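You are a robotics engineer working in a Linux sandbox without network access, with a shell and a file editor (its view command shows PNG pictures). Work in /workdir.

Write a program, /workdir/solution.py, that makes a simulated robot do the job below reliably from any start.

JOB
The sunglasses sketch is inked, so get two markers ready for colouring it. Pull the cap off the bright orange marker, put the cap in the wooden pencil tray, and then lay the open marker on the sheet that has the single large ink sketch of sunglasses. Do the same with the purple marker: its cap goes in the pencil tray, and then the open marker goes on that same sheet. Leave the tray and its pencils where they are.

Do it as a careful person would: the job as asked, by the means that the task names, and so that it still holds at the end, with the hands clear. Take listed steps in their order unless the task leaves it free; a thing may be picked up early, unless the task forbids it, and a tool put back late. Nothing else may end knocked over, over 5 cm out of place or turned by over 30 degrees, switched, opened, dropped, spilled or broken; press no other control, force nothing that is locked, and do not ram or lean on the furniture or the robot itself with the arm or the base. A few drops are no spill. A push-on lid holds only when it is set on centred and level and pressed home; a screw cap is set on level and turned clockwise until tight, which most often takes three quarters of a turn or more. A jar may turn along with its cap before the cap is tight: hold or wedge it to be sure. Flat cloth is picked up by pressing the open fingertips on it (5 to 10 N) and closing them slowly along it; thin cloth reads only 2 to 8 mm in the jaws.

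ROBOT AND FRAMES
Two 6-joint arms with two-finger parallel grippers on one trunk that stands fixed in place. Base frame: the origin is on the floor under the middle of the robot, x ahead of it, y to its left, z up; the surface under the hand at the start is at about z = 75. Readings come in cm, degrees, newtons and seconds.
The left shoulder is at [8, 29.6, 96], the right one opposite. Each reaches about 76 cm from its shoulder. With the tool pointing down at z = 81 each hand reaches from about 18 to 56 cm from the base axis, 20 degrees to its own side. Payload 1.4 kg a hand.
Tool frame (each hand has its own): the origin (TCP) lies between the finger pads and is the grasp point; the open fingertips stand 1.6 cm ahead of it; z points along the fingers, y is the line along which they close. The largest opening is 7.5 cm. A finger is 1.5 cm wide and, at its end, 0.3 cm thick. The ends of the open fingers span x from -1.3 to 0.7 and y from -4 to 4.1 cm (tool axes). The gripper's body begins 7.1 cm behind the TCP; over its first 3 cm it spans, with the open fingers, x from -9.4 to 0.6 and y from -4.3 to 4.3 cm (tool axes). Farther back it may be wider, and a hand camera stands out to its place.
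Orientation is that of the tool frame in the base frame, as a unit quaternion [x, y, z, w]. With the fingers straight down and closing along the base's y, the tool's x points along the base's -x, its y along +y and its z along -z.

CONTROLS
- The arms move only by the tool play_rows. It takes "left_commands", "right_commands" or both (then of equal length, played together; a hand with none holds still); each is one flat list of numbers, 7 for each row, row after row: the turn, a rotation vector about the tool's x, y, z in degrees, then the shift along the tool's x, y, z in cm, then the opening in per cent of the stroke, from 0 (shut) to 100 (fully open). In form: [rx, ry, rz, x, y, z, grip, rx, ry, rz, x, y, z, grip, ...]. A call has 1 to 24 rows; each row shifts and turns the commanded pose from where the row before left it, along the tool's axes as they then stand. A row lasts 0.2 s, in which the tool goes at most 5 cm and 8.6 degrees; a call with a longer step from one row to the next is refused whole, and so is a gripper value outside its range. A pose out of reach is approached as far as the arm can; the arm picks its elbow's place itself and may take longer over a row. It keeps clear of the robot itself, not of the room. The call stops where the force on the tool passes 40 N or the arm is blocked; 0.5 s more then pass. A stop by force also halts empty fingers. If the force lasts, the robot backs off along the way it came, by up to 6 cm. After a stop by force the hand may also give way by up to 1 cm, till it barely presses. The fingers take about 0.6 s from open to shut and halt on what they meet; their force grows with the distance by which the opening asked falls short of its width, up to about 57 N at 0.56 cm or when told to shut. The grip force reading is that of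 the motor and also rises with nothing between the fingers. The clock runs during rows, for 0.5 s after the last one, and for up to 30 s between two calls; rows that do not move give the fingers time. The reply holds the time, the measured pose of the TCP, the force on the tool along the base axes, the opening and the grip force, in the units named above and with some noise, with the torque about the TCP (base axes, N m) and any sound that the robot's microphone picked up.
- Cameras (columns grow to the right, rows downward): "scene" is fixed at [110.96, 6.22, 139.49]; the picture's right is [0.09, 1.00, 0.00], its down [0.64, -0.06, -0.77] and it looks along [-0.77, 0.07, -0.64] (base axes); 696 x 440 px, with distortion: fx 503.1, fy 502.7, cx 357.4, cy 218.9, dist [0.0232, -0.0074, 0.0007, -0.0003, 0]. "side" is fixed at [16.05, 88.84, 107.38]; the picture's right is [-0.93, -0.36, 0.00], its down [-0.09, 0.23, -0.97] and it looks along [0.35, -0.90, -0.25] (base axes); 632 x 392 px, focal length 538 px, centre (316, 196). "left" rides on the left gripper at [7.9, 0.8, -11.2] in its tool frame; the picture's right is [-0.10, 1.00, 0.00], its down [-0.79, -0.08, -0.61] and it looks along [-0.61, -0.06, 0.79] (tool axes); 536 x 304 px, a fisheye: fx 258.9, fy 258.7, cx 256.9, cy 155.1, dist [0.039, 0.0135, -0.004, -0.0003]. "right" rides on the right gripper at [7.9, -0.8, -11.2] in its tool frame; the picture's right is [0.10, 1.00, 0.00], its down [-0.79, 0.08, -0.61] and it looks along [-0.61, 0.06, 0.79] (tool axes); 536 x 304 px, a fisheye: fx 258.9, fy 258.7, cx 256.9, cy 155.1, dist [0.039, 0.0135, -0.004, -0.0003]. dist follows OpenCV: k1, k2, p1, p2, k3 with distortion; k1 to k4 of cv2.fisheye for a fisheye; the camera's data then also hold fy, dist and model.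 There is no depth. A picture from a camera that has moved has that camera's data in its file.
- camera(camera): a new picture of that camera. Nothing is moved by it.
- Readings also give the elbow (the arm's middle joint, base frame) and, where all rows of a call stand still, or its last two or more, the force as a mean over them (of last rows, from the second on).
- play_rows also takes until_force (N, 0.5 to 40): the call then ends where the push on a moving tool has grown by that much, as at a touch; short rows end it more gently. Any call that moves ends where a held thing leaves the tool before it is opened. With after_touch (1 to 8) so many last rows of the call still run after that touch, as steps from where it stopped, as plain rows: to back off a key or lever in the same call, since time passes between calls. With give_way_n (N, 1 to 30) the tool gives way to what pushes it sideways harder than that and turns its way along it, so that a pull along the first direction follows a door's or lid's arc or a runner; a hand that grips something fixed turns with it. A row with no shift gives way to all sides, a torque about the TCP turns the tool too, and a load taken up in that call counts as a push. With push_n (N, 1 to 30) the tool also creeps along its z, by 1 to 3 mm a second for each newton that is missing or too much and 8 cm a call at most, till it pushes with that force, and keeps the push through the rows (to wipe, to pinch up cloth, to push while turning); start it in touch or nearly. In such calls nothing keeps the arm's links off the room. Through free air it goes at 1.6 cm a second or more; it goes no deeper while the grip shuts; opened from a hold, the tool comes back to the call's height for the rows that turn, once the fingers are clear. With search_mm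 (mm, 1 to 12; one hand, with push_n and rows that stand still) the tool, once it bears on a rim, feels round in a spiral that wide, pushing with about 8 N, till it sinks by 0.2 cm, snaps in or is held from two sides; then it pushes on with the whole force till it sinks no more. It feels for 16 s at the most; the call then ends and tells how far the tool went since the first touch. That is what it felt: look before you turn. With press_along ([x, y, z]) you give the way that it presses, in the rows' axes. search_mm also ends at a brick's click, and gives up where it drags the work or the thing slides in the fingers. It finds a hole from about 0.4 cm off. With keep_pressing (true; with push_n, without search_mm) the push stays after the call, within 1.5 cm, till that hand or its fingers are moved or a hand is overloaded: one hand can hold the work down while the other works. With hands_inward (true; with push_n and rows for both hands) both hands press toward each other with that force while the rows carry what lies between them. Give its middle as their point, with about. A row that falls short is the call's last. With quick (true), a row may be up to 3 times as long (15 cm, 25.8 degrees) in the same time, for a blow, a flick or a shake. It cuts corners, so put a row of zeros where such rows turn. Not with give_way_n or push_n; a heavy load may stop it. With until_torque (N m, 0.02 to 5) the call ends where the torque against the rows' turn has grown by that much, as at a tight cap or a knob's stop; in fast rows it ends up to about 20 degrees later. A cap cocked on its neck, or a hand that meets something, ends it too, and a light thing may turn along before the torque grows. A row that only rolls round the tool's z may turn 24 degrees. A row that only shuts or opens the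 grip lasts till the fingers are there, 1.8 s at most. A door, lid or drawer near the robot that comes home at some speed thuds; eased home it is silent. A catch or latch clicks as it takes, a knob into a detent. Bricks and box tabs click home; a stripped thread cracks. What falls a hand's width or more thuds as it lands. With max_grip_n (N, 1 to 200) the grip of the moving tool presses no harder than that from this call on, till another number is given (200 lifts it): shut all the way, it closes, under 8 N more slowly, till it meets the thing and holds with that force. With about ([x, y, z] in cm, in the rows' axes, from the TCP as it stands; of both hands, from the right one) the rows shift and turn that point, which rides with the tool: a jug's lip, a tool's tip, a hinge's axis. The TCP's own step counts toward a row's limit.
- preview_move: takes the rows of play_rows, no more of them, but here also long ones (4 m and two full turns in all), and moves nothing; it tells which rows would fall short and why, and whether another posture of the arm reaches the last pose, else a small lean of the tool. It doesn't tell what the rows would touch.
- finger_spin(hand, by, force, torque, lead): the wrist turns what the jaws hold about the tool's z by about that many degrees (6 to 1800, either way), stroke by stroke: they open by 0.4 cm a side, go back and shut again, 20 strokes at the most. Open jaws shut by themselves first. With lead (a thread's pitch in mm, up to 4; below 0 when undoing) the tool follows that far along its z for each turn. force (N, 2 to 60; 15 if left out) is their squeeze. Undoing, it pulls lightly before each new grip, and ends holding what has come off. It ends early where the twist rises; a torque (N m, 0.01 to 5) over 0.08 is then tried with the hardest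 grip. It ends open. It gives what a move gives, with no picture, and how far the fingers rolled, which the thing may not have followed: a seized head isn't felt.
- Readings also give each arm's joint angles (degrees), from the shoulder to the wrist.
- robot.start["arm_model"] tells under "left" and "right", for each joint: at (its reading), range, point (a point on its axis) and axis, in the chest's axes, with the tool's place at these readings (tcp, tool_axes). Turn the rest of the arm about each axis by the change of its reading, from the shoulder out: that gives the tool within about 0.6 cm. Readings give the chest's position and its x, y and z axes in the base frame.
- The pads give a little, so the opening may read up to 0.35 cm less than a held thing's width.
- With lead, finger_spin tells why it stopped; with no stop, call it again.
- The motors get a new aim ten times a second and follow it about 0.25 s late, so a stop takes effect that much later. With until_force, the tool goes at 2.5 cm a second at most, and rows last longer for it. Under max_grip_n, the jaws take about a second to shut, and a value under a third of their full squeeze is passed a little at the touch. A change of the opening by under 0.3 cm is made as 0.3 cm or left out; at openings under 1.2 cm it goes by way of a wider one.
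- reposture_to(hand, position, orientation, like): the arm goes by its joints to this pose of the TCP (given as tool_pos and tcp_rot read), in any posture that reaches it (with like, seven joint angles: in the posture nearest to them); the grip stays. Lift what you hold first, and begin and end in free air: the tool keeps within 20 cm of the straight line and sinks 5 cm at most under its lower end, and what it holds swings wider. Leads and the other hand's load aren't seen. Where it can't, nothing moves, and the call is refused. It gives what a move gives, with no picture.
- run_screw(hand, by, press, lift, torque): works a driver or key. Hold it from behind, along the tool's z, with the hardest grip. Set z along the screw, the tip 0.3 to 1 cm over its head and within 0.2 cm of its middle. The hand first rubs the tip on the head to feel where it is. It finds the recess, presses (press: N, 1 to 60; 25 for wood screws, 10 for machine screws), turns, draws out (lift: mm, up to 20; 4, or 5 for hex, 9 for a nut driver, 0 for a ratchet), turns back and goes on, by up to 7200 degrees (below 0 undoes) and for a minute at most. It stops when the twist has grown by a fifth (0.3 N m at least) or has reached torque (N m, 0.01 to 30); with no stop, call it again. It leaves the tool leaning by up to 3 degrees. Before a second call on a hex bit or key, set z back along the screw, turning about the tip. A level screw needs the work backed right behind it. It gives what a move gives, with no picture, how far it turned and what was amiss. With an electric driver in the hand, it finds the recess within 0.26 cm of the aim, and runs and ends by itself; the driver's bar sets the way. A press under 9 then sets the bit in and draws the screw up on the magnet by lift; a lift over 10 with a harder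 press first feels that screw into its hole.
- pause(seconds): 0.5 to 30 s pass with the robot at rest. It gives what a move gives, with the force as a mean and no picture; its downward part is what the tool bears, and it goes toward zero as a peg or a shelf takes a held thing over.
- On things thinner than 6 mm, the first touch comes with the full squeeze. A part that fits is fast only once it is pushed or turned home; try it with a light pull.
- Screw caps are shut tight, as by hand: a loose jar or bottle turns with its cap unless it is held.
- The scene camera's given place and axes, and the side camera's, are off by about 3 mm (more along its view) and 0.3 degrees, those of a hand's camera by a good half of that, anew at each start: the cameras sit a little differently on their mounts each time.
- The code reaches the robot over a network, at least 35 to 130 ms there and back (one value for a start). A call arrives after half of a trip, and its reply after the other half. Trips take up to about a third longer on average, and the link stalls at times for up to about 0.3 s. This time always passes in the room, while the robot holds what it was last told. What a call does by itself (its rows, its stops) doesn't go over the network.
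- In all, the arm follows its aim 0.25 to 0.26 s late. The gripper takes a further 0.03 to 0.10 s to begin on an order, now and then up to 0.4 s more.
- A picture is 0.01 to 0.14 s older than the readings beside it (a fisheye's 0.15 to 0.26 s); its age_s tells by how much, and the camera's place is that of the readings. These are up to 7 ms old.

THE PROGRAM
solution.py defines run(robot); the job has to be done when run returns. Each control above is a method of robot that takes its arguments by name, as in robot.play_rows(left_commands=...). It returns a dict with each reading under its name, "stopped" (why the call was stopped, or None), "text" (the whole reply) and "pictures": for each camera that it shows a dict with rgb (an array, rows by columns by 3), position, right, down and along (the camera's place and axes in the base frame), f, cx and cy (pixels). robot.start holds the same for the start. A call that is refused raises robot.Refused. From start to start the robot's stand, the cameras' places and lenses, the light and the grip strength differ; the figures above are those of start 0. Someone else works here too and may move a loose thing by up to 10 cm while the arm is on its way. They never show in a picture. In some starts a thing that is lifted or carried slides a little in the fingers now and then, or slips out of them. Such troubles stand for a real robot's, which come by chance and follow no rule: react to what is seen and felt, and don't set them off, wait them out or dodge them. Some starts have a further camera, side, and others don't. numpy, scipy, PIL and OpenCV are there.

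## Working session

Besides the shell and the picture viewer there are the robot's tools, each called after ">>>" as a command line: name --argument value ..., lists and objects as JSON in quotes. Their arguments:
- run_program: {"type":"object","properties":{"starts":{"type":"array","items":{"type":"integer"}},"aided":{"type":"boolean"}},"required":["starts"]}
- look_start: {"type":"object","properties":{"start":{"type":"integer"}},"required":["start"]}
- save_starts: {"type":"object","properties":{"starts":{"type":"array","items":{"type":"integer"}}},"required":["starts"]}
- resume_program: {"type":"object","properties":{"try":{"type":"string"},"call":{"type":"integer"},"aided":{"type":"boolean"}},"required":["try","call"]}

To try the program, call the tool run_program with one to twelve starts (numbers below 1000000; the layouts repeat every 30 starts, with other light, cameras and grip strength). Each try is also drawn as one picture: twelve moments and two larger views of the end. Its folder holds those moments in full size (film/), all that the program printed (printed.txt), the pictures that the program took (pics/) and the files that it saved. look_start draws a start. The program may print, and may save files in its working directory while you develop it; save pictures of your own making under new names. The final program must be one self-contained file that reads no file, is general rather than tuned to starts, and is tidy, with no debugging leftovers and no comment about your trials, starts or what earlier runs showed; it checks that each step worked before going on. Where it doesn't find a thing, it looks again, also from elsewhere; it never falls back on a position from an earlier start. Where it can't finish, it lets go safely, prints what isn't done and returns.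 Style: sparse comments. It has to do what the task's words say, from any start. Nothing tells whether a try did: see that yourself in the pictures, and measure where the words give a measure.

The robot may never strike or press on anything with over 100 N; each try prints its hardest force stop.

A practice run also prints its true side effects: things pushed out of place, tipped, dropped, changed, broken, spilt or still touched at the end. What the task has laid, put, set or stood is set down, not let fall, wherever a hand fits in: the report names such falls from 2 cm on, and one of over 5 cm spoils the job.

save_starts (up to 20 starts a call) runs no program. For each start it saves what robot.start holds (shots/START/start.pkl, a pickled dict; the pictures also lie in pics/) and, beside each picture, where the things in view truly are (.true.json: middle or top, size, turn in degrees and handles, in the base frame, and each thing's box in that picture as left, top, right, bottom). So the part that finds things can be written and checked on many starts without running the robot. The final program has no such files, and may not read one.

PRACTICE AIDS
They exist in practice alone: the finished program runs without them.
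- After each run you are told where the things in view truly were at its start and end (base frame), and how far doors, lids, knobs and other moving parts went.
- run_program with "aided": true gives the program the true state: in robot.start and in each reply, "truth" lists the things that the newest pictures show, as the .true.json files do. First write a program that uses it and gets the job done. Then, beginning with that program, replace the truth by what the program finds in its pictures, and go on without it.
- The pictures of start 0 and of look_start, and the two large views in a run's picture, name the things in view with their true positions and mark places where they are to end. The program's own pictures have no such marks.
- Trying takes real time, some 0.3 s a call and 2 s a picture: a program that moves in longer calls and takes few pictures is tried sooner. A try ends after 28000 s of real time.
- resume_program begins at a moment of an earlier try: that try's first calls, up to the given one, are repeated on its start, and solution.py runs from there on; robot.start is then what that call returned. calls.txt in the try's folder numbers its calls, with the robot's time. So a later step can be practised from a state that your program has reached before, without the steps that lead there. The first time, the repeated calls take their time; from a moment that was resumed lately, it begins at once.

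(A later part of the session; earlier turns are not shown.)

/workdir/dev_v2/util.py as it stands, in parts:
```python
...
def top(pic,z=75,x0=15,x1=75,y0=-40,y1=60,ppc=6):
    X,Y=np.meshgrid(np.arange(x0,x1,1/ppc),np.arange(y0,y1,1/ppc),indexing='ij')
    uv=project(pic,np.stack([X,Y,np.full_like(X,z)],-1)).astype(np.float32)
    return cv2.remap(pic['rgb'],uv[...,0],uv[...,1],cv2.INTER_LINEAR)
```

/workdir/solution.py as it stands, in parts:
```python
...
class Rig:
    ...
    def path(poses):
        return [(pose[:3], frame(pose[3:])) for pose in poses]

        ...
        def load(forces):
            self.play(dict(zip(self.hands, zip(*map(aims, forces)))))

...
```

>>> run_program --starts '[30000,31021,32042,33063,34084,35105,36126,37147,38168,39189,40210,41232]'

```text
start 30000: the program ran to its end; ended at 157 s after 156 calls; force stops 0; side effects: none; picture: runs/028_start30000/film.png
truly, at the start (base frame, cm): carrot orange marker middle [46.5, 16.0, 75.8], turned -90.0 degrees; pencil tray top [43.0, -8.0, 75.4], turned -90.0 degrees; sunglasses sketch middle [43.0, 35.0, 75.0], its own corners [[25.6, 38.2, 75.0], [35.5, 19.0, 75.0], [60.4, 31.8, 75.0], [50.5, 51.0, 75.0]], 100% lying open; grape purple marker middle [32.5, 7.0, 75.8], turned -90.0 degrees; grape purple marker cap middle [26.1, 7.0, 75.8], turned -90.0 degrees; white 2H pencil middle [42.7, -10.1, 75.7], turned 90.0 degrees; red 2B pencil middle [42.9, -8.0, 75.7], turned 90.0 degrees; pencil tray middle [43.0, -8.0, 75.8], turned -90.0 degrees; green HB pencil middle [43.1, -5.9, 75.7], turned 90.0 degrees; carrot orange marker cap middle [52.9, 16.0, 75.8], turned -90.0 degrees; black felt pen cap middle [63.6, -21.2, 75.7], turned -120.0 degrees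; eraser middle [58.0, -36.0, 75.6], turned -20.0 degrees
truly, at the end (base frame, cm): carrot orange marker middle [39.4, 36.9, 75.8], turned -50.0 degrees; pencil tray top [43.0, -8.0, 75.4], turned -90.0 degrees; sunglasses sketch middle [43.0, 35.0, 75.0], its own corners [[25.6, 38.1, 75.0], [35.6, 19.0, 75.0], [60.4, 31.9, 75.0], [50.4, 51.0, 75.0]], 100% lying open; grape purple marker middle [43.5, 31.5, 75.8], turned -62.0 degrees; eraser middle [58.0, -36.0, 75.6], turned -20.0 degrees; white 2H pencil middle [42.7, -10.1, 75.7], turned 90.0 degrees; carrot orange marker cap middle [38.0, -6.8, 76.1], turned -1.0 degrees; caliper slide middle [57.7, -46.6, 75.3], slid to 0.0 (shut 0.0, open 15.0); red 2B pencil middle [42.9, -8.1, 75.7], turned 89.0 degrees; pencil tray middle [43.0, -8.0, 75.8], turned -90.0 degrees; caliper middle [57.4, -53.4, 75.2], turned -90.0 degrees; grape purple marker cap middle [46.0, -6.7, 76.1], turned 91.0 degrees; green HB pencil middle [43.0, -5.7, 75.7], turned 90.0 degrees; black felt pen cap middle [63.6, -21.2, 75.7], turned -120.0 degrees; blank sheet middle [63.4, 58.2, 75.0], its own corners [[60.4, 75.6, 75.0], [45.8, 59.7, 75.0], [66.3, 40.8, 75.0], [81.0, 56.7, 75.0]], 100% lying open
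truly, parts that move: caliper slide slides from 0 (shut) to 150 (open) mm: 0 at the start, 0 to 0 on the way, 0 at the end; ruler roller turns from 0 (shut) to 360 (open) degrees: 0.1 at the start, 0.1 to 0.1 on the way, 0.1 at the end

start 31021: the program ran to its end; ended at 159 s after 164 calls; force stops 0; side effects: none; picture: runs/028_start31021/film.png
truly, at the start (base frame, cm): carrot orange marker middle [46.5, 6.0, 75.8], turned -90.0 degrees; pencil tray top [43.0, -18.0, 75.4], turned -90.0 degrees; sunglasses sketch middle [43.0, 25.0, 75.0], its own corners [[25.6, 28.2, 75.0], [35.5, 9.0, 75.0], [60.4, 21.8, 75.0], [50.5, 41.0, 75.0]], 100% lying open; grape purple marker middle [32.5, -3.0, 75.8], turned -90.0 degrees; green HB pencil middle [43.1, -15.9, 75.7], turned 90.0 degrees; red 2B pencil middle [42.9, -18.0, 75.7], turned 90.0 degrees; pencil tray middle [43.0, -18.0, 75.8], turned -90.0 degrees; white 2H pencil middle [42.7, -20.1, 75.7], turned 90.0 degrees; grape purple marker cap middle [26.1, -3.0, 75.8], turned -90.0 degrees; carrot orange marker cap middle [52.9, 6.0, 75.8], turned -90.0 degrees; black felt pen cap middle [63.6, -31.2, 75.7], turned -120.0 degrees; eraser middle [58.0, -46.0, 75.6], turned -20.0 degrees; ruler roller middle [75.5, -20.8, 75.9], turned to 0.1 degrees (shut 0.0, open 360.0); rolling ruler middle [77.3, -19.8, 76.0], turned -61.0 degrees; black felt pen middle [78.1, 3.4, 75.5], turned -49.0 degrees
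truly, at the end (base frame, cm): carrot orange marker middle [41.6, 28.0, 75.8], turned -65.0 degrees; pencil tray top [43.0, -18.0, 75.4], turned -90.0 degrees; sunglasses sketch middle [43.0, 25.0, 75.0], its own corners [[25.6, 28.2, 75.0], [35.5, 9.0, 75.0], [60.4, 21.8, 75.0], [50.5, 41.0, 75.0]], 100% lying open; grape purple marker middle [44.8, 20.9, 75.8], turned -67.0 degrees; carrot orange marker cap middle [39.6, -19.3, 76.1], turned 89.0 degrees; white 2H pencil middle [42.6, -20.6, 75.7], turned 91.0 degrees; pencil tray middle [43.0, -18.0, 75.8], turned -90.0 degrees; red 2B pencil middle [42.9, -18.0, 75.7], turned 90.0 degrees; grape purple marker cap middle [45.7, -19.0, 76.1], turned 91.0 degrees; green HB pencil middle [43.1, -15.9, 75.7], turned 90.0 degrees; eraser middle [58.0, -46.0, 75.6], turned -20.0 degrees; black felt pen cap middle [63.6, -31.2, 75.7], turned -120.0 degrees; caliper slide middle [57.7, -56.7, 75.3], slid to 0.0 (shut 0.0, open 15.0); blank sheet middle [63.4, 48.2, 75.0], its own corners [[60.4, 65.6, 75.0], [45.8, 49.7, 75.0], [66.3, 30.8, 75.0], [81.0, 46.7, 75.0]], 100% lying open; caliper middle [57.4, -63.4, 75.2], turned -90.0 degrees
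truly, parts that move: ruler roller turns from 0 (shut) to 360 (open) degrees: 0.1 at the start, 0.1 to 0.1 on the way, 0.1 at the end; caliper slide slides from 0 (shut) to 150 (open) mm: 0 at the start, 0 to 0 on the way, 0 at the end

start 32042: the program ran to its end; ended at 154 s after 156 calls; force stops 0; side effects: none; picture: runs/028_start32042/film.png
truly, at the start (base frame, cm): carrot orange marker middle [46.5, 11.0, 75.8], turned -90.0 degrees; pencil tray top [43.0, -13.0, 75.4], turned -90.0 degrees; sunglasses sketch middle [43.0, 30.0, 75.0], its own corners [[25.6, 33.2, 75.0], [35.5, 14.0, 75.0], [60.4, 26.8, 75.0], [50.5, 46.0, 75.0]], 100% lying open; grape purple marker middle [32.5, 2.0, 75.8], turned -90.0 degrees; grape purple marker cap middle [26.1, 2.0, 75.8], turned -90.0 degrees; carrot orange marker cap middle [52.9, 11.0, 75.8], turned -90.0 degrees; red 2B pencil middle [42.9, -13.0, 75.7], turned 90.0 degrees; pencil tray middle [43.0, -13.0, 75.8], turned -90.0 degrees; green HB pencil middle [43.1, -10.9, 75.7], turned 90.0 degrees; white 2H pencil middle [42.7, -15.1, 75.7], turned 90.0 degrees; black felt pen cap middle [63.6, -26.2, 75.7], turned -120.0 degrees
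truly, at the end (base frame, cm): carrot orange marker middle [40.9, 32.9, 75.8], turned -63.0 degrees; pencil tray top [43.0, -13.0, 75.4], turned -90.0 degrees; sunglasses sketch middle [43.0, 30.0, 75.0], its own corners [[25.6, 33.2, 75.0], [35.6, 14.0, 75.0], [60.4, 26.8, 75.0], [50.5, 46.0, 75.0]], 100% lying open; grape purple marker middle [44.0, 26.2, 75.8], turned -62.0 degrees; white 2H pencil middle [42.7, -15.1, 75.7], turned 90.0 degrees; carrot orange marker cap middle [39.0, -12.2, 76.1], turned 90.0 degrees; red 2B pencil middle [42.8, -13.3, 75.7], turned 92.0 degrees; pencil tray middle [43.0, -13.0, 75.8], turned -90.0 degrees; grape purple marker cap middle [45.0, -12.1, 76.1], turned 94.0 degrees; green HB pencil middle [43.1, -10.9, 75.7], turned 90.0 degrees; eraser middle [58.0, -41.0, 75.6], turned -20.0 degrees; caliper slide middle [57.7, -51.7, 75.3], slid to 0.0 (shut 0.0, open 15.0); black felt pen cap middle [63.6, -26.2, 75.7], turned -120.0 degrees; caliper middle [57.4, -58.4, 75.2], turned -90.0 degrees; blank sheet middle [63.4, 53.2, 75.0], its own corners [[60.4, 70.6, 75.0], [45.8, 54.7, 75.0], [66.3, 35.8, 75.0], [81.0, 51.7, 75.0]], 100% lying open
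truly, parts that move: caliper slide slides from 0 (shut) to 150 (open) mm: 0 at the start, 0 to 0 on the way, 0 at the end; ruler roller turns from 0 (shut) to 360 (open) degrees: 0.1 at the start, 0.1 to 0.1 on the way, 0.1 at the end

start 33063: the program ran to its end; ended at 166 s after 165 calls; force stops 0; side effects: none; picture: runs/028_start33063/film.png
truly, at the start (base frame, cm): carrot orange marker middle [46.5, 16.0, 75.8], turned -90.0 degrees; pencil tray top [43.0, -8.0, 75.4], turned -90.0 degrees; sunglasses sketch middle [43.0, 35.0, 75.0], its own corners [[25.6, 38.2, 75.0], [35.5, 19.0, 75.0], [60.4, 31.8, 75.0], [50.5, 51.0, 75.0]], 100% lying open; grape purple marker middle [32.5, 7.0, 75.8], turned -90.0 degrees; grape purple marker cap middle [26.1, 7.0, 75.8], turned -90.0 degrees; pencil tray middle [43.0, -8.0, 75.8], turned -90.0 degrees; red 2B pencil middle [42.9, -8.0, 75.7], turned 90.0 degrees; white 2H pencil middle [42.7, -10.1, 75.7], turned 90.0 degrees; green HB pencil middle [43.1, -5.9, 75.7], turned 90.0 degrees; carrot orange marker cap middle [52.9, 16.0, 75.8], turned -90.0 degrees
truly, at the end (base frame, cm): carrot orange marker middle [41.0, 36.7, 75.8], turned -61.0 degrees; pencil tray top [43.0, -8.0, 75.4], turned -90.0 degrees; sunglasses sketch middle [43.0, 35.0, 75.0], its own corners [[25.6, 38.1, 75.0], [35.6, 19.0, 75.0], [60.4, 31.9, 75.0], [50.4, 51.0, 75.0]], 100% lying open; grape purple marker middle [43.0, 32.1, 75.8], turned -59.0 degrees; eraser middle [58.0, -36.0, 75.6], turned -20.0 degrees; carrot orange marker cap middle [40.1, -8.9, 76.1], turned 87.0 degrees; white 2H pencil middle [42.7, -10.3, 75.7], turned 91.0 degrees; caliper slide middle [57.7, -46.7, 75.3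], slid to 0.0 (shut 0.0, open 15.0); grape purple marker cap middle [45.6, -9.2, 76.1], turned -88.0 degrees; pencil tray middle [43.0, -8.0, 75.8], turned -90.0 degrees; red 2B pencil middle [42.9, -7.9, 75.7], turned 90.0 degrees; caliper middle [57.4, -53.4, 75.2], turned -90.0 degrees; green HB pencil middle [43.1, -5.9, 75.7], turned 90.0 degrees; black felt pen cap middle [63.6, -21.2, 75.7], turned -120.0 degrees; blank sheet middle [63.4, 58.2, 75.0], its own corners [[60.4, 75.6, 75.0], [45.8, 59.7, 75.0], [66.3, 40.8, 75.0], [81.0, 56.7, 75.0]], 100% lying open
truly, parts that move: caliper slide slides from 0 (shut) to 150 (open) mm: 0 at the start, 0 to 0 on the way, 0 at the end; ruler roller turns from 0 (shut) to 360 (open) degrees: 0.1 at the start, 0.1 to 0.1 on the way, 0.1 at the end

start 34084: the program ran to its end; ended at 159 s after 157 calls; force stops 0; side effects: none; picture: runs/028_start34084/film.png
truly, at the start (base frame, cm): carrot orange marker middle [46.5, 6.0, 75.8], turned -90.0 degrees; pencil tray top [43.0, -18.0, 75.4], turned -90.0 degrees; sunglasses sketch middle [43.0, 25.0, 75.0], its own corners [[25.6, 28.2, 75.0], [35.5, 9.0, 75.0], [60.4, 21.8, 75.0], [50.5, 41.0, 75.0]], 100% lying open; grape purple marker middle [32.5, -3.0, 75.8], turned -90.0 degrees; white 2H pencil middle [42.7, -20.1, 75.7], turned 90.0 degrees; pencil tray middle [43.0, -18.0, 75.8], turned -90.0 degrees; red 2B pencil middle [42.9, -18.0, 75.7], turned 90.0 degrees; grape purple marker cap middle [26.1, -3.0, 75.8], turned -90.0 degrees; green HB pencil middle [43.1, -15.9, 75.7], turned 90.0 degrees; carrot orange marker cap middle [52.9, 6.0, 75.8], turned -90.0 degrees; blank sheet middle [63.4, 48.2, 75.0], its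 own corners [[60.4, 65.6, 75.0], [45.8, 49.7, 75.0], [66.3, 30.8, 75.0], [81.0, 46.7, 75.0]], 100% lying open
truly, at the end (base frame, cm): carrot orange marker middle [41.1, 28.2, 75.8], turned -60.0 degrees; pencil tray top [43.0, -18.0, 75.4], turned -90.0 degrees; sunglasses sketch middle [43.0, 25.0, 75.0], its own corners [[25.6, 28.2, 75.0], [35.6, 9.0, 75.0], [60.4, 21.8, 75.0], [50.5, 41.0, 75.0]], 100% lying open; grape purple marker middle [45.0, 22.0, 75.8], turned -60.0 degrees; carrot orange marker cap middle [40.2, -19.1, 76.1], turned 79.0 degrees; white 2H pencil middle [42.7, -20.1, 75.7], turned 90.0 degrees; red 2B pencil middle [42.9, -18.1, 75.7], turned 89.0 degrees; pencil tray middle [43.0, -18.0, 75.8], turned -90.0 degrees; green HB pencil middle [43.1, -15.8, 75.7], turned 91.0 degrees; grape purple marker cap middle [46.1, -17.0, 76.1], turned 98.0 degrees; eraser middle [58.0, -46.0, 75.6], turned -20.0 degrees; black felt pen cap middle [63.6, -31.2, 75.7], turned -120.0 degrees; caliper slide middle [57.7, -56.7, 75.3], slid to 0.0 (shut 0.0, open 15.0); blank sheet middle [63.4, 48.2, 75.0], its own corners [[60.4, 65.6, 75.0], [45.8, 49.7, 75.0], [66.3, 30.8, 75.0], [81.0, 46.7, 75.0]], 100% lying open; caliper middle [57.4, -63.4, 75.2], turned -90.0 degrees
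truly, parts that move: caliper slide slides from 0 (shut) to 150 (open) mm: 0 at the start, 0 to 0 on the way, 0 at the end; ruler roller turns from 0 (shut) to 360 (open) degrees: 0.1 at the start, 0.1 to 0.1 on the way, 0.1 at the end

start 35105: the program ran to its end; ended at 176 s after 164 calls; force stops 0; side effects: none; picture: runs/028_start35105/film.png
truly, at the start (base frame, cm): carrot orange marker middle [46.5, 11.0, 75.8], turned -90.0 degrees; pencil tray top [43.0, -13.0, 75.4], turned -90.0 degrees; sunglasses sketch middle [43.0, 30.0, 75.0], its own corners [[25.6, 33.2, 75.0], [35.5, 14.0, 75.0], [60.4, 26.8, 75.0], [50.5, 46.0, 75.0]], 100% lying open; grape purple marker middle [32.5, 2.0, 75.8], turned -90.0 degrees; red 2B pencil middle [42.9, -13.0, 75.7], turned 90.0 degrees; pencil tray middle [43.0, -13.0, 75.8], turned -90.0 degrees; white 2H pencil middle [42.7, -15.1, 75.7], turned 90.0 degrees; green HB pencil middle [43.1, -10.9, 75.7], turned 90.0 degrees; grape purple marker cap middle [26.1, 2.0, 75.8], turned -90.0 degrees; carrot orange marker cap middle [52.9, 11.0, 75.8], turned -90.0 degrees; black felt pen cap middle [63.6, -26.2, 75.7], turned -120.0 degrees; eraser middle [58.0, -41.0, 75.6], turned -20.0 degrees; ruler roller middle [75.5, -15.8, 75.9], turned to 0.1 degrees (shut 0.0, open 360.0); rolling ruler middle [77.3, -14.8, 76.0], turned -61.0 degrees
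truly, at the end (base frame, cm): carrot orange marker middle [41.8, 33.0, 75.8], turned -59.0 degrees; pencil tray top [43.0, -13.0, 75.4], turned -90.0 degrees; sunglasses sketch middle [43.0, 30.0, 75.0], its own corners [[25.7, 33.2, 75.0], [35.6, 14.0, 75.0], [60.4, 26.8, 75.0], [50.5, 46.0, 75.0]], 100% lying open; grape purple marker middle [44.9, 26.5, 75.8], turned -60.0 degrees; white 2H pencil middle [42.7, -15.3, 75.7], turned 90.0 degrees; carrot orange marker cap middle [40.5, -11.9, 76.1], turned 90.0 degrees; pencil tray middle [43.0, -13.0, 75.8], turned -90.0 degrees; red 2B pencil middle [42.9, -12.9, 75.7], turned 92.0 degrees; grape purple marker cap middle [46.1, -13.8, 76.1], turned 94.0 degrees; green HB pencil middle [43.1, -10.8, 75.7], turned 89.0 degrees; eraser middle [58.0, -41.0, 75.6], turned -20.0 degrees; caliper slide middle [57.7, -51.7, 75.3], slid to 0.0 (shut 0.0, open 15.0); black felt pen cap middle [63.6, -26.2, 75.7], turned -120.0 degrees; caliper middle [57.4, -58.4, 75.2], turned -90.0 degrees; blank sheet middle [63.4, 53.2, 75.0], its own corners [[60.4, 70.6, 75.0], [45.8, 54.7, 75.0], [66.3, 35.8, 75.0], [81.0, 51.7, 75.0]], 100% lying open
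truly, parts that move: ruler roller turns from 0 (shut) to 360 (open) degrees: 0.1 at the start, 0.1 to 0.1 on the way, 0.1 at the end; caliper slide slides from 0 (shut) to 150 (open) mm: 0 at the start, 0 to 0 on the way, 0 at the end

start 36126: the program ran to its end; ended at 161 s after 167 calls; force stops 0; side effects: none; picture: runs/028_start36126/film.png
truly, at the start (base frame, cm): carrot orange marker middle [46.5, 16.0, 75.8], turned -90.0 degrees; pencil tray top [43.0, -8.0, 75.4], turned -90.0 degrees; sunglasses sketch middle [43.0, 35.0, 75.0], its own corners [[25.6, 38.2, 75.0], [35.5, 19.0, 75.0], [60.4, 31.8, 75.0], [50.5, 51.0, 75.0]], 100% lying open; grape purple marker middle [32.5, 7.0, 75.8], turned -90.0 degrees; white 2H pencil middle [42.7, -10.1, 75.7], turned 90.0 degrees; red 2B pencil middle [42.9, -8.0, 75.7], turned 90.0 degrees; pencil tray middle [43.0, -8.0, 75.8], turned -90.0 degrees; green HB pencil middle [43.1, -5.9, 75.7], turned 90.0 degrees; grape purple marker cap middle [26.1, 7.0, 75.8], turned -90.0 degrees; carrot orange marker cap middle [52.9, 16.0, 75.8], turned -90.0 degrees; black felt pen cap middle [63.6, -21.2, 75.7], turned -120.0 degrees; eraser middle [58.0, -36.0, 75.6], turned -20.0 degrees
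truly, at the end (base frame, cm): carrot orange marker middle [41.1, 37.1, 75.8], turned -60.0 degrees; pencil tray top [43.0, -8.0, 75.4], turned -90.0 degrees; sunglasses sketch middle [43.0, 35.0, 75.0], its own corners [[25.6, 38.2, 75.0], [35.6, 19.0, 75.0], [60.4, 31.8, 75.0], [50.5, 51.0, 75.0]], 100% lying open; grape purple marker middle [44.2, 31.4, 75.8], turned -60.0 degrees; eraser middle [58.0, -36.0, 75.6], turned -20.0 degrees; carrot orange marker cap middle [40.6, -9.0, 76.1], turned 89.0 degrees; white 2H pencil middle [42.7, -10.2, 75.7], turned 90.0 degrees; caliper slide middle [57.7, -46.7, 75.3], slid to 0.0 (shut 0.0, open 15.0); pencil tray middle [43.0, -8.0, 75.8], turned -90.0 degrees; grape purple marker cap middle [46.3, -9.2, 76.1], turned -102.0 degrees; red 2B pencil middle [42.9, -7.9, 75.7], turned 90.0 degrees; caliper middle [57.4, -53.4, 75.2], turned -90.0 degrees; green HB pencil middle [43.1, -5.9, 75.7], turned 90.0 degrees; black felt pen cap middle [63.6, -21.2, 75.7], turned -120.0 degrees; blank sheet middle [63.4, 58.2, 75.0], its own corners [[60.4, 75.6, 75.0], [45.8, 59.7, 75.0], [66.3, 40.8, 75.0], [81.0, 56.7, 75.0]], 100% lying open
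truly, parts that move: caliper slide slides from 0 (shut) to 150 (open) mm: 0 at the start, 0 to 0 on the way, 0 at the end; ruler roller turns from 0 (shut) to 360 (open) degrees: 0.1 at the start, 0.1 to 0.1 on the way, 0.1 at the end

start 37147: the program ran to its end; ended at 153 s after 153 calls; force stops 0; side effects: none; picture: runs/028_start37147/film.png
truly, at the start (base frame, cm): carrot orange marker middle [46.5, 6.0, 75.8], turned -90.0 degrees; pencil tray top [43.0, -18.0, 75.4], turned -90.0 degrees; sunglasses sketch middle [43.0, 25.0, 75.0], its own corners [[25.6, 28.2, 75.0], [35.5, 9.0, 75.0], [60.4, 21.8, 75.0], [50.5, 41.0, 75.0]], 100% lying open; grape purple marker middle [32.5, -3.0, 75.8], turned -90.0 degrees; white 2H pencil middle [42.7, -20.1, 75.7], turned 90.0 degrees; red 2B pencil middle [42.9, -18.0, 75.7], turned 90.0 degrees; pencil tray middle [43.0, -18.0, 75.8], turned -90.0 degrees; green HB pencil middle [43.1, -15.9, 75.7], turned 90.0 degrees; grape purple marker cap middle [26.1, -3.0, 75.8], turned -90.0 degrees; blank sheet middle [63.4, 48.2, 75.0], its own corners [[60.4, 65.6, 75.0], [45.8, 49.7, 75.0], [66.3, 30.8, 75.0], [81.0, 46.7, 75.0]], 100% lying open; carrot orange marker cap middle [52.9, 6.0, 75.8], turned -90.0 degrees; black felt pen cap middle [63.6, -31.2, 75.7], turned -120.0 degrees; eraser middle [58.0, -46.0, 75.6], turned -20.0 degrees
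truly, at the end (base frame, cm): carrot orange marker middle [41.1, 27.8, 75.8], turned -61.0 degrees; pencil tray top [43.0, -18.0, 75.4], turned -90.0 degrees; sunglasses sketch middle [43.0, 25.0, 75.0], its own corners [[25.6, 28.2, 75.0], [35.6, 9.0, 75.0], [60.4, 21.8, 75.0], [50.5, 41.0, 75.0]], 100% lying open; grape purple marker middle [44.2, 21.4, 75.8], turned -63.0 degrees; white 2H pencil middle [42.7, -20.1, 75.7], turned 90.0 degrees; carrot orange marker cap middle [42.1, -17.0, 76.1], turned 87.0 degrees; red 2B pencil middle [42.9, -18.2, 75.7], turned 89.0 degrees; pencil tray middle [43.0, -18.0, 75.8], turned -90.0 degrees; green HB pencil middle [43.1, -15.6, 75.7], turned 89.0 degrees; grape purple marker cap middle [47.9, -17.2, 76.1], turned 102.0 degrees; eraser middle [58.0, -46.0, 75.6], turned -20.0 degrees; black felt pen cap middle [63.6, -31.2, 75.7], turned -120.0 degrees; caliper slide middle [57.7, -56.7, 75.3], slid to 0.0 (shut 0.0, open 15.0); blank sheet middle [63.4, 48.2, 75.0], its own corners [[60.4, 65.6, 75.0], [45.8, 49.7, 75.0], [66.3, 30.8, 75.0], [81.0, 46.7, 75.0]], 100% lying open; caliper middle [57.4, -63.4, 75.2], turned -90.0 degrees
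truly, parts that move: caliper slide slides from 0 (shut) to 150 (open) mm: 0 at the start, 0 to 0 on the way, 0 at the end; ruler roller turns from 0 (shut) to 360 (open) degrees: 0.1 at the start, 0.1 to 0.1 on the way, 0.1 at the end

start 38168: the program ran to its end; ended at 154 s after 158 calls; force stops 0; side effects: none; picture: runs/028_start38168/film.png
truly, at the start (base frame, cm): carrot orange marker middle [46.5, 11.0, 75.8], turned -90.0 degrees; pencil tray top [43.0, -13.0, 75.4], turned -90.0 degrees; sunglasses sketch middle [43.0, 30.0, 75.0], its own corners [[25.6, 33.2, 75.0], [35.5, 14.0, 75.0], [60.4, 26.8, 75.0], [50.5, 46.0, 75.0]], 100% lying open; grape purple marker middle [32.5, 2.0, 75.8], turned -90.0 degrees; grape purple marker cap middle [26.1, 2.0, 75.8], turned -90.0 degrees; carrot orange marker cap middle [52.9, 11.0, 75.8], turned -90.0 degrees; green HB pencil middle [43.1, -10.9, 75.7], turned 90.0 degrees; pencil tray middle [43.0, -13.0, 75.8], turned -90.0 degrees; red 2B pencil middle [42.9, -13.0, 75.7], turned 90.0 degrees; white 2H pencil middle [42.7, -15.1, 75.7], turned 90.0 degrees
truly, at the end (base frame, cm): carrot orange marker middle [41.3, 33.0, 75.8], turned -65.0 degrees; pencil tray top [43.0, -13.0, 75.4], turned -90.0 degrees; sunglasses sketch middle [43.0, 30.0, 75.0], its own corners [[25.6, 33.2, 75.0], [35.5, 14.0, 75.0], [60.4, 26.8, 75.0], [50.5, 46.0, 75.0]], 100% lying open; grape purple marker middle [43.9, 25.7, 75.8], turned -62.0 degrees; carrot orange marker cap middle [39.9, -14.0, 76.1], turned 1.0 degrees; white 2H pencil middle [42.7, -15.3, 75.7], turned 90.0 degrees; grape purple marker cap middle [45.6, -14.1, 76.1], turned -104.0 degrees; pencil tray middle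 [43.0, -13.0, 75.8], turned -90.0 degrees; red 2B pencil middle [42.9, -13.0, 75.7], turned 90.0 degrees; green HB pencil middle [43.1, -10.9, 75.7], turned 90.0 degrees; eraser middle [58.0, -41.0, 75.6], turned -20.0 degrees; caliper slide middle [57.7, -51.7, 75.3], slid to 0.0 (shut 0.0, open 15.0); black felt pen cap middle [63.6, -26.2, 75.7], turned -120.0 degrees; caliper middle [57.4, -58.4, 75.2], turned -90.0 degrees; blank sheet middle [63.4, 53.2, 75.0], its own corners [[60.4, 70.6, 75.0], [45.8, 54.7, 75.0], [66.3, 35.8, 75.0], [81.0, 51.7, 75.0]], 100% lying open
truly, parts that move: caliper slide slides from 0 (shut) to 150 (open) mm: 0 at the start, 0 to 0 on the way, 0 at the end; ruler roller turns from 0 (shut) to 360 (open) degrees: 0.1 at the start, 0.1 to 0.1 on the way, 0.1 at the end

start 39189: the program ran to its end; ended at 159 s after 158 calls; force stops 0; side effects: none; picture: runs/028_start39189/film.png
truly, at the start (base frame, cm): carrot orange marker middle [46.5, 16.0, 75.8], turned -90.0 degrees; pencil tray top [43.0, -8.0, 75.4], turned -90.0 degrees; sunglasses sketch middle [43.0, 35.0, 75.0], its own corners [[25.6, 38.2, 75.0], [35.5, 19.0, 75.0], [60.4, 31.8, 75.0], [50.5, 51.0, 75.0]], 100% lying open; grape purple marker middle [32.5, 7.0, 75.8], turned -90.0 degrees; pencil tray middle [43.0, -8.0, 75.8], turned -90.0 degrees; red 2B pencil middle [42.9, -8.0, 75.7], turned 90.0 degrees; white 2H pencil middle [42.7, -10.1, 75.7], turned 90.0 degrees; green HB pencil middle [43.1, -5.9, 75.7], turned 90.0 degrees; grape purple marker cap middle [26.1, 7.0, 75.8], turned -90.0 degrees; carrot orange marker cap middle [52.9, 16.0, 75.8], turned -90.0 degrees; black felt pen cap middle [63.6, -21.2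, 75.7], turned -120.0 degrees; eraser middle [58.0, -36.0, 75.6], turned -20.0 degrees
truly, at the end (base frame, cm): carrot orange marker middle [40.9, 37.9, 75.8], turned -62.0 degrees; pencil tray top [43.0, -8.0, 75.4], turned -90.0 degrees; sunglasses sketch middle [43.0, 35.0, 75.0], its own corners [[25.6, 38.2, 75.0], [35.5, 19.0, 75.0], [60.4, 31.8, 75.0], [50.5, 51.0, 75.0]], 100% lying open; grape purple marker middle [45.5, 32.0, 75.8], turned -59.0 degrees; eraser middle [58.0, -36.0, 75.6], turned -20.0 degrees; white 2H pencil middle [42.7, -10.1, 75.7], turned 90.0 degrees; carrot orange marker cap middle [41.7, -8.9, 76.1], turned 57.0 degrees; caliper slide middle [57.7, -46.7, 75.3], slid to 0.0 (shut 0.0, open 15.0); pencil tray middle [43.0, -8.0, 75.8], turned -90.0 degrees; red 2B pencil middle [42.9, -7.9, 75.7], turned 90.0 degrees; caliper middle [57.4, -53.4, 75.2], turned -90.0 degrees; green HB pencil middle [43.1, -5.8, 75.7], turned 90.0 degrees; grape purple marker cap middle [46.5, -6.9, 76.1], turned -179.0 degrees; black felt pen cap middle [63.6, -21.2, 75.7], turned -120.0 degrees; blank sheet middle [63.4, 58.2, 75.0], its own corners [[60.4, 75.6, 75.0], [45.8, 59.7, 75.0], [66.3, 40.8, 75.0], [81.0, 56.7, 75.0]], 100% lying open
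truly, parts that move: caliper slide slides from 0 (shut) to 150 (open) mm: 0 at the start, 0 to 0 on the way, 0 at the end; ruler roller turns from 0 (shut) to 360 (open) degrees: 0.1 at the start, 0.1 to 0.1 on the way, 0.1 at the end

start 40210: the program ran to its end; ended at 158 s after 156 calls; force stops 0; side effects: none; picture: runs/028_start40210/film.png
truly, at the start (base frame, cm): carrot orange marker middle [46.5, 6.0, 75.8], turned -90.0 degrees; pencil tray top [43.0, -18.0, 75.4], turned -90.0 degrees; sunglasses sketch middle [43.0, 25.0, 75.0], its own corners [[25.6, 28.2, 75.0], [35.5, 9.0, 75.0], [60.4, 21.8, 75.0], [50.5, 41.0, 75.0]], 100% lying open; grape purple marker middle [32.5, -3.0, 75.8], turned -90.0 degrees; grape purple marker cap middle [26.1, -3.0, 75.8], turned -90.0 degrees; green HB pencil middle [43.1, -15.9, 75.7], turned 90.0 degrees; red 2B pencil middle [42.9, -18.0, 75.7], turned 90.0 degrees; pencil tray middle [43.0, -18.0, 75.8], turned -90.0 degrees; white 2H pencil middle [42.7, -20.1, 75.7], turned 90.0 degrees; carrot orange marker cap middle [52.9, 6.0, 75.8], turned -90.0 degrees
truly, at the end (base frame, cm): carrot orange marker middle [41.1, 28.6, 75.8], turned -57.0 degrees; pencil tray top [43.0, -18.0, 75.4], turned -90.0 degrees; sunglasses sketch middle [43.0, 25.0, 75.0], its own corners [[25.6, 28.2, 75.0], [35.6, 9.0, 75.0], [60.4, 21.8, 75.0], [50.4, 41.0, 75.0]], 100% lying open; grape purple marker middle [44.4, 22.2, 75.8], turned -62.0 degrees; white 2H pencil middle [42.7, -20.1, 75.7], turned 90.0 degrees; carrot orange marker cap middle [40.2, -16.8, 76.1], turned -81.0 degrees; red 2B pencil middle [42.9, -18.2, 75.7], turned 91.0 degrees; pencil tray middle [43.0,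 -18.0, 75.8], turned -90.0 degrees; grape purple marker cap middle [45.5, -17.1, 76.1], turned 111.0 degrees; green HB pencil middle [43.1, -15.8, 75.7], turned 89.0 degrees; eraser middle [58.0, -46.0, 75.6], turned -20.0 degrees; black felt pen cap middle [63.6, -31.2, 75.7], turned -120.0 degrees; caliper slide middle [57.7, -56.7, 75.3], slid to 0.0 (shut 0.0, open 15.0); blank sheet middle [63.4, 48.2, 75.0], its own corners [[60.4, 65.6, 75.0], [45.8, 49.7, 75.0], [66.3, 30.8, 75.0], [81.0, 46.7, 75.0]], 100% lying open; caliper middle [57.4, -63.4, 75.2], turned -90.0 degrees
truly, parts that move: caliper slide slides from 0 (shut) to 150 (open) mm: 0 at the start, 0 to 0 on the way, 0 at the end; ruler roller turns from 0 (shut) to 360 (open) degrees: 0.1 at the start, 0.1 to 0.1 on the way, 0.1 at the end

start 41232: the program ran to its end; ended at 163 s after 159 calls; force stops 0; side effects: none; picture: runs/028_start41232/film.png
truly, at the start (base frame, cm): carrot orange marker middle [46.5, 16.0, 75.8], turned -90.0 degrees; pencil tray top [43.0, -8.0, 75.4], turned -90.0 degrees; sunglasses sketch middle [43.0, 35.0, 75.0], its own corners [[25.6, 38.2, 75.0], [35.5, 19.0, 75.0], [60.4, 31.8, 75.0], [50.5, 51.0, 75.0]], 100% lying open; grape purple marker middle [32.5, 7.0, 75.8], turned -90.0 degrees; grape purple marker cap middle [26.1, 7.0, 75.8], turned -90.0 degrees; pencil tray middle [43.0, -8.0, 75.8], turned -90.0 degrees; red 2B pencil middle [42.9, -8.0, 75.7], turned 90.0 degrees; white 2H pencil middle [42.7, -10.1, 75.7], turned 90.0 degrees; green HB pencil middle [43.1, -5.9, 75.7], turned 90.0 degrees; carrot orange marker cap middle [52.9, 16.0, 75.8], turned -90.0 degrees
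truly, at the end (base frame, cm): carrot orange marker middle [41.2, 38.5, 75.8], turned -60.0 degrees; pencil tray top [43.0, -8.0, 75.4], turned -90.0 degrees; sunglasses sketch middle [43.0, 35.0, 75.0], its own corners [[25.6, 38.2, 75.0], [35.5, 19.0, 75.0], [60.4, 31.8, 75.0], [50.4, 51.0, 75.0]], 100% lying open; grape purple marker middle [44.4, 31.8, 75.8], turned -61.0 degrees; eraser middle [58.0, -36.0, 75.6], turned -20.0 degrees; white 2H pencil middle [42.7, -10.1, 75.7], turned 90.0 degrees; carrot orange marker cap middle [40.0, -7.1, 76.1], turned -1.0 degrees; caliper slide middle [57.7, -46.7, 75.3], slid to 0.0 (shut 0.0, open 15.0); pencil tray middle [43.0, -8.0, 75.8], turned -90.0 degrees; red 2B pencil middle [42.9, -8.1, 75.7], turned 90.0 degrees; grape purple marker cap middle [45.6, -7.0, 76.1], turned -179.0 degrees; green HB pencil middle [43.1, -5.9, 75.7], turned 90.0 degrees; caliper middle [57.4, -53.4, 75.2], turned -90.0 degrees; black felt pen cap middle [63.6, -21.2, 75.7], turned -120.0 degrees; blank sheet middle [63.4, 58.2, 75.0], its own corners [[60.4, 75.6, 75.0], [45.8, 59.7, 75.0], [66.3, 40.8, 75.0], [81.0, 56.7, 75.0]], 100% lying open
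truly, parts that move: caliper slide slides from 0 (shut) to 150 (open) mm: 0 at the start, 0 to 0 on the way, 0 at the end; ruler roller turns from 0 (shut) to 360 (open) degrees: 0.1 at the start, 0.1 to 0.1 on the way, 0.1 at the end
```

```bash
cd /workdir && python - <<'E'
import sys,glob,json; sys.path.insert(0,'dev')
import cv2,numpy as np
from util import top
ims=[]
for run in sorted(glob.glob('runs/028_*')):
    f=sorted(glob.glob(run+'/pics/*scene.png'))[-1]; p=json.load(open(f[:-3]+'json')); p['rgb']=cv2.imread(f)
    im=top(p,75.5,22,64,-28,54,5); cv2.putText(im,run[-5:],(4,14),0,.5,(0,255,255),1); ims.append(im)
cv2.imwrite('view/final.png',np.vstack([np.hstack(ims[i:i+3]) for i in range(0,12,3)]))
E
md5sum solution.py runs/028_start41232/solution.py; cat runs/028_*/printed.txt | wc -c
```

```text
b1072c9da70d94c86351ae67ccb7c996  solution.py
b1072c9da70d94c86351ae67ccb7c996  runs/028_start41232/solution.py
0
```

View /workdir/view/final.png

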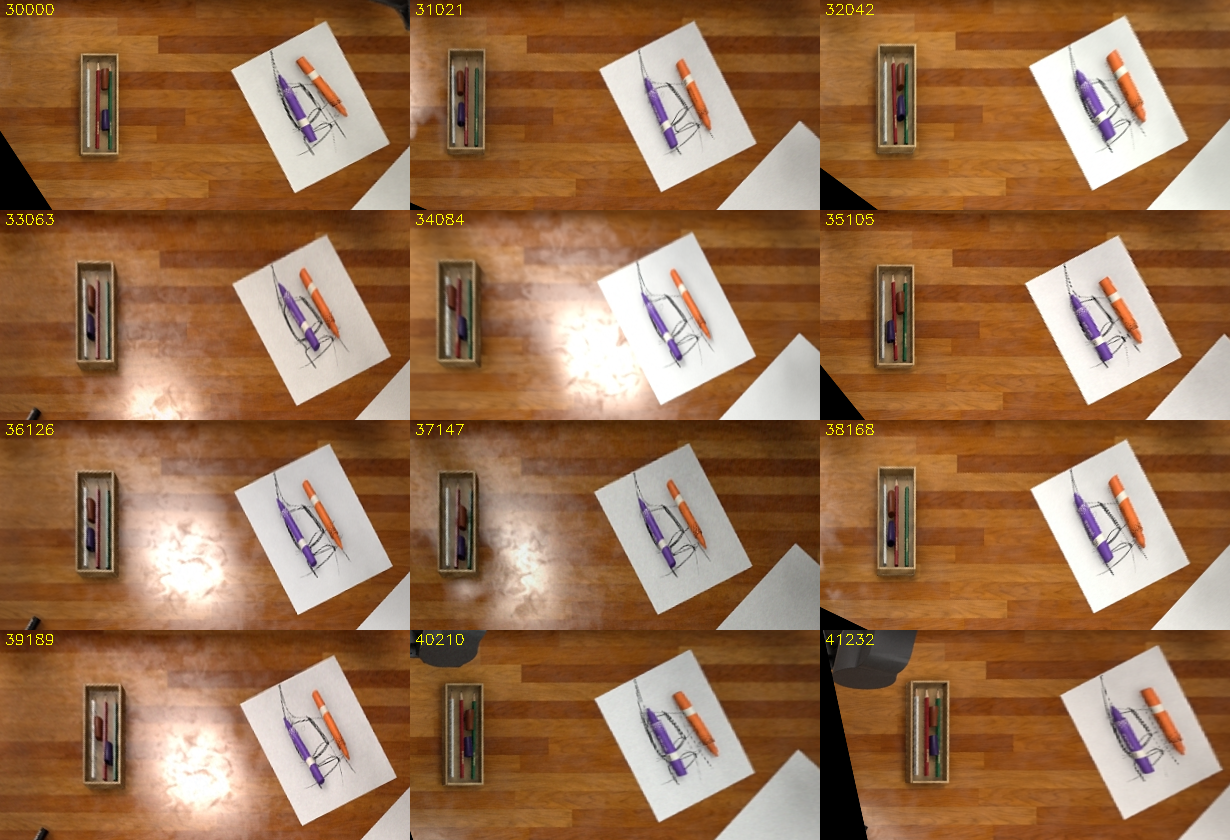

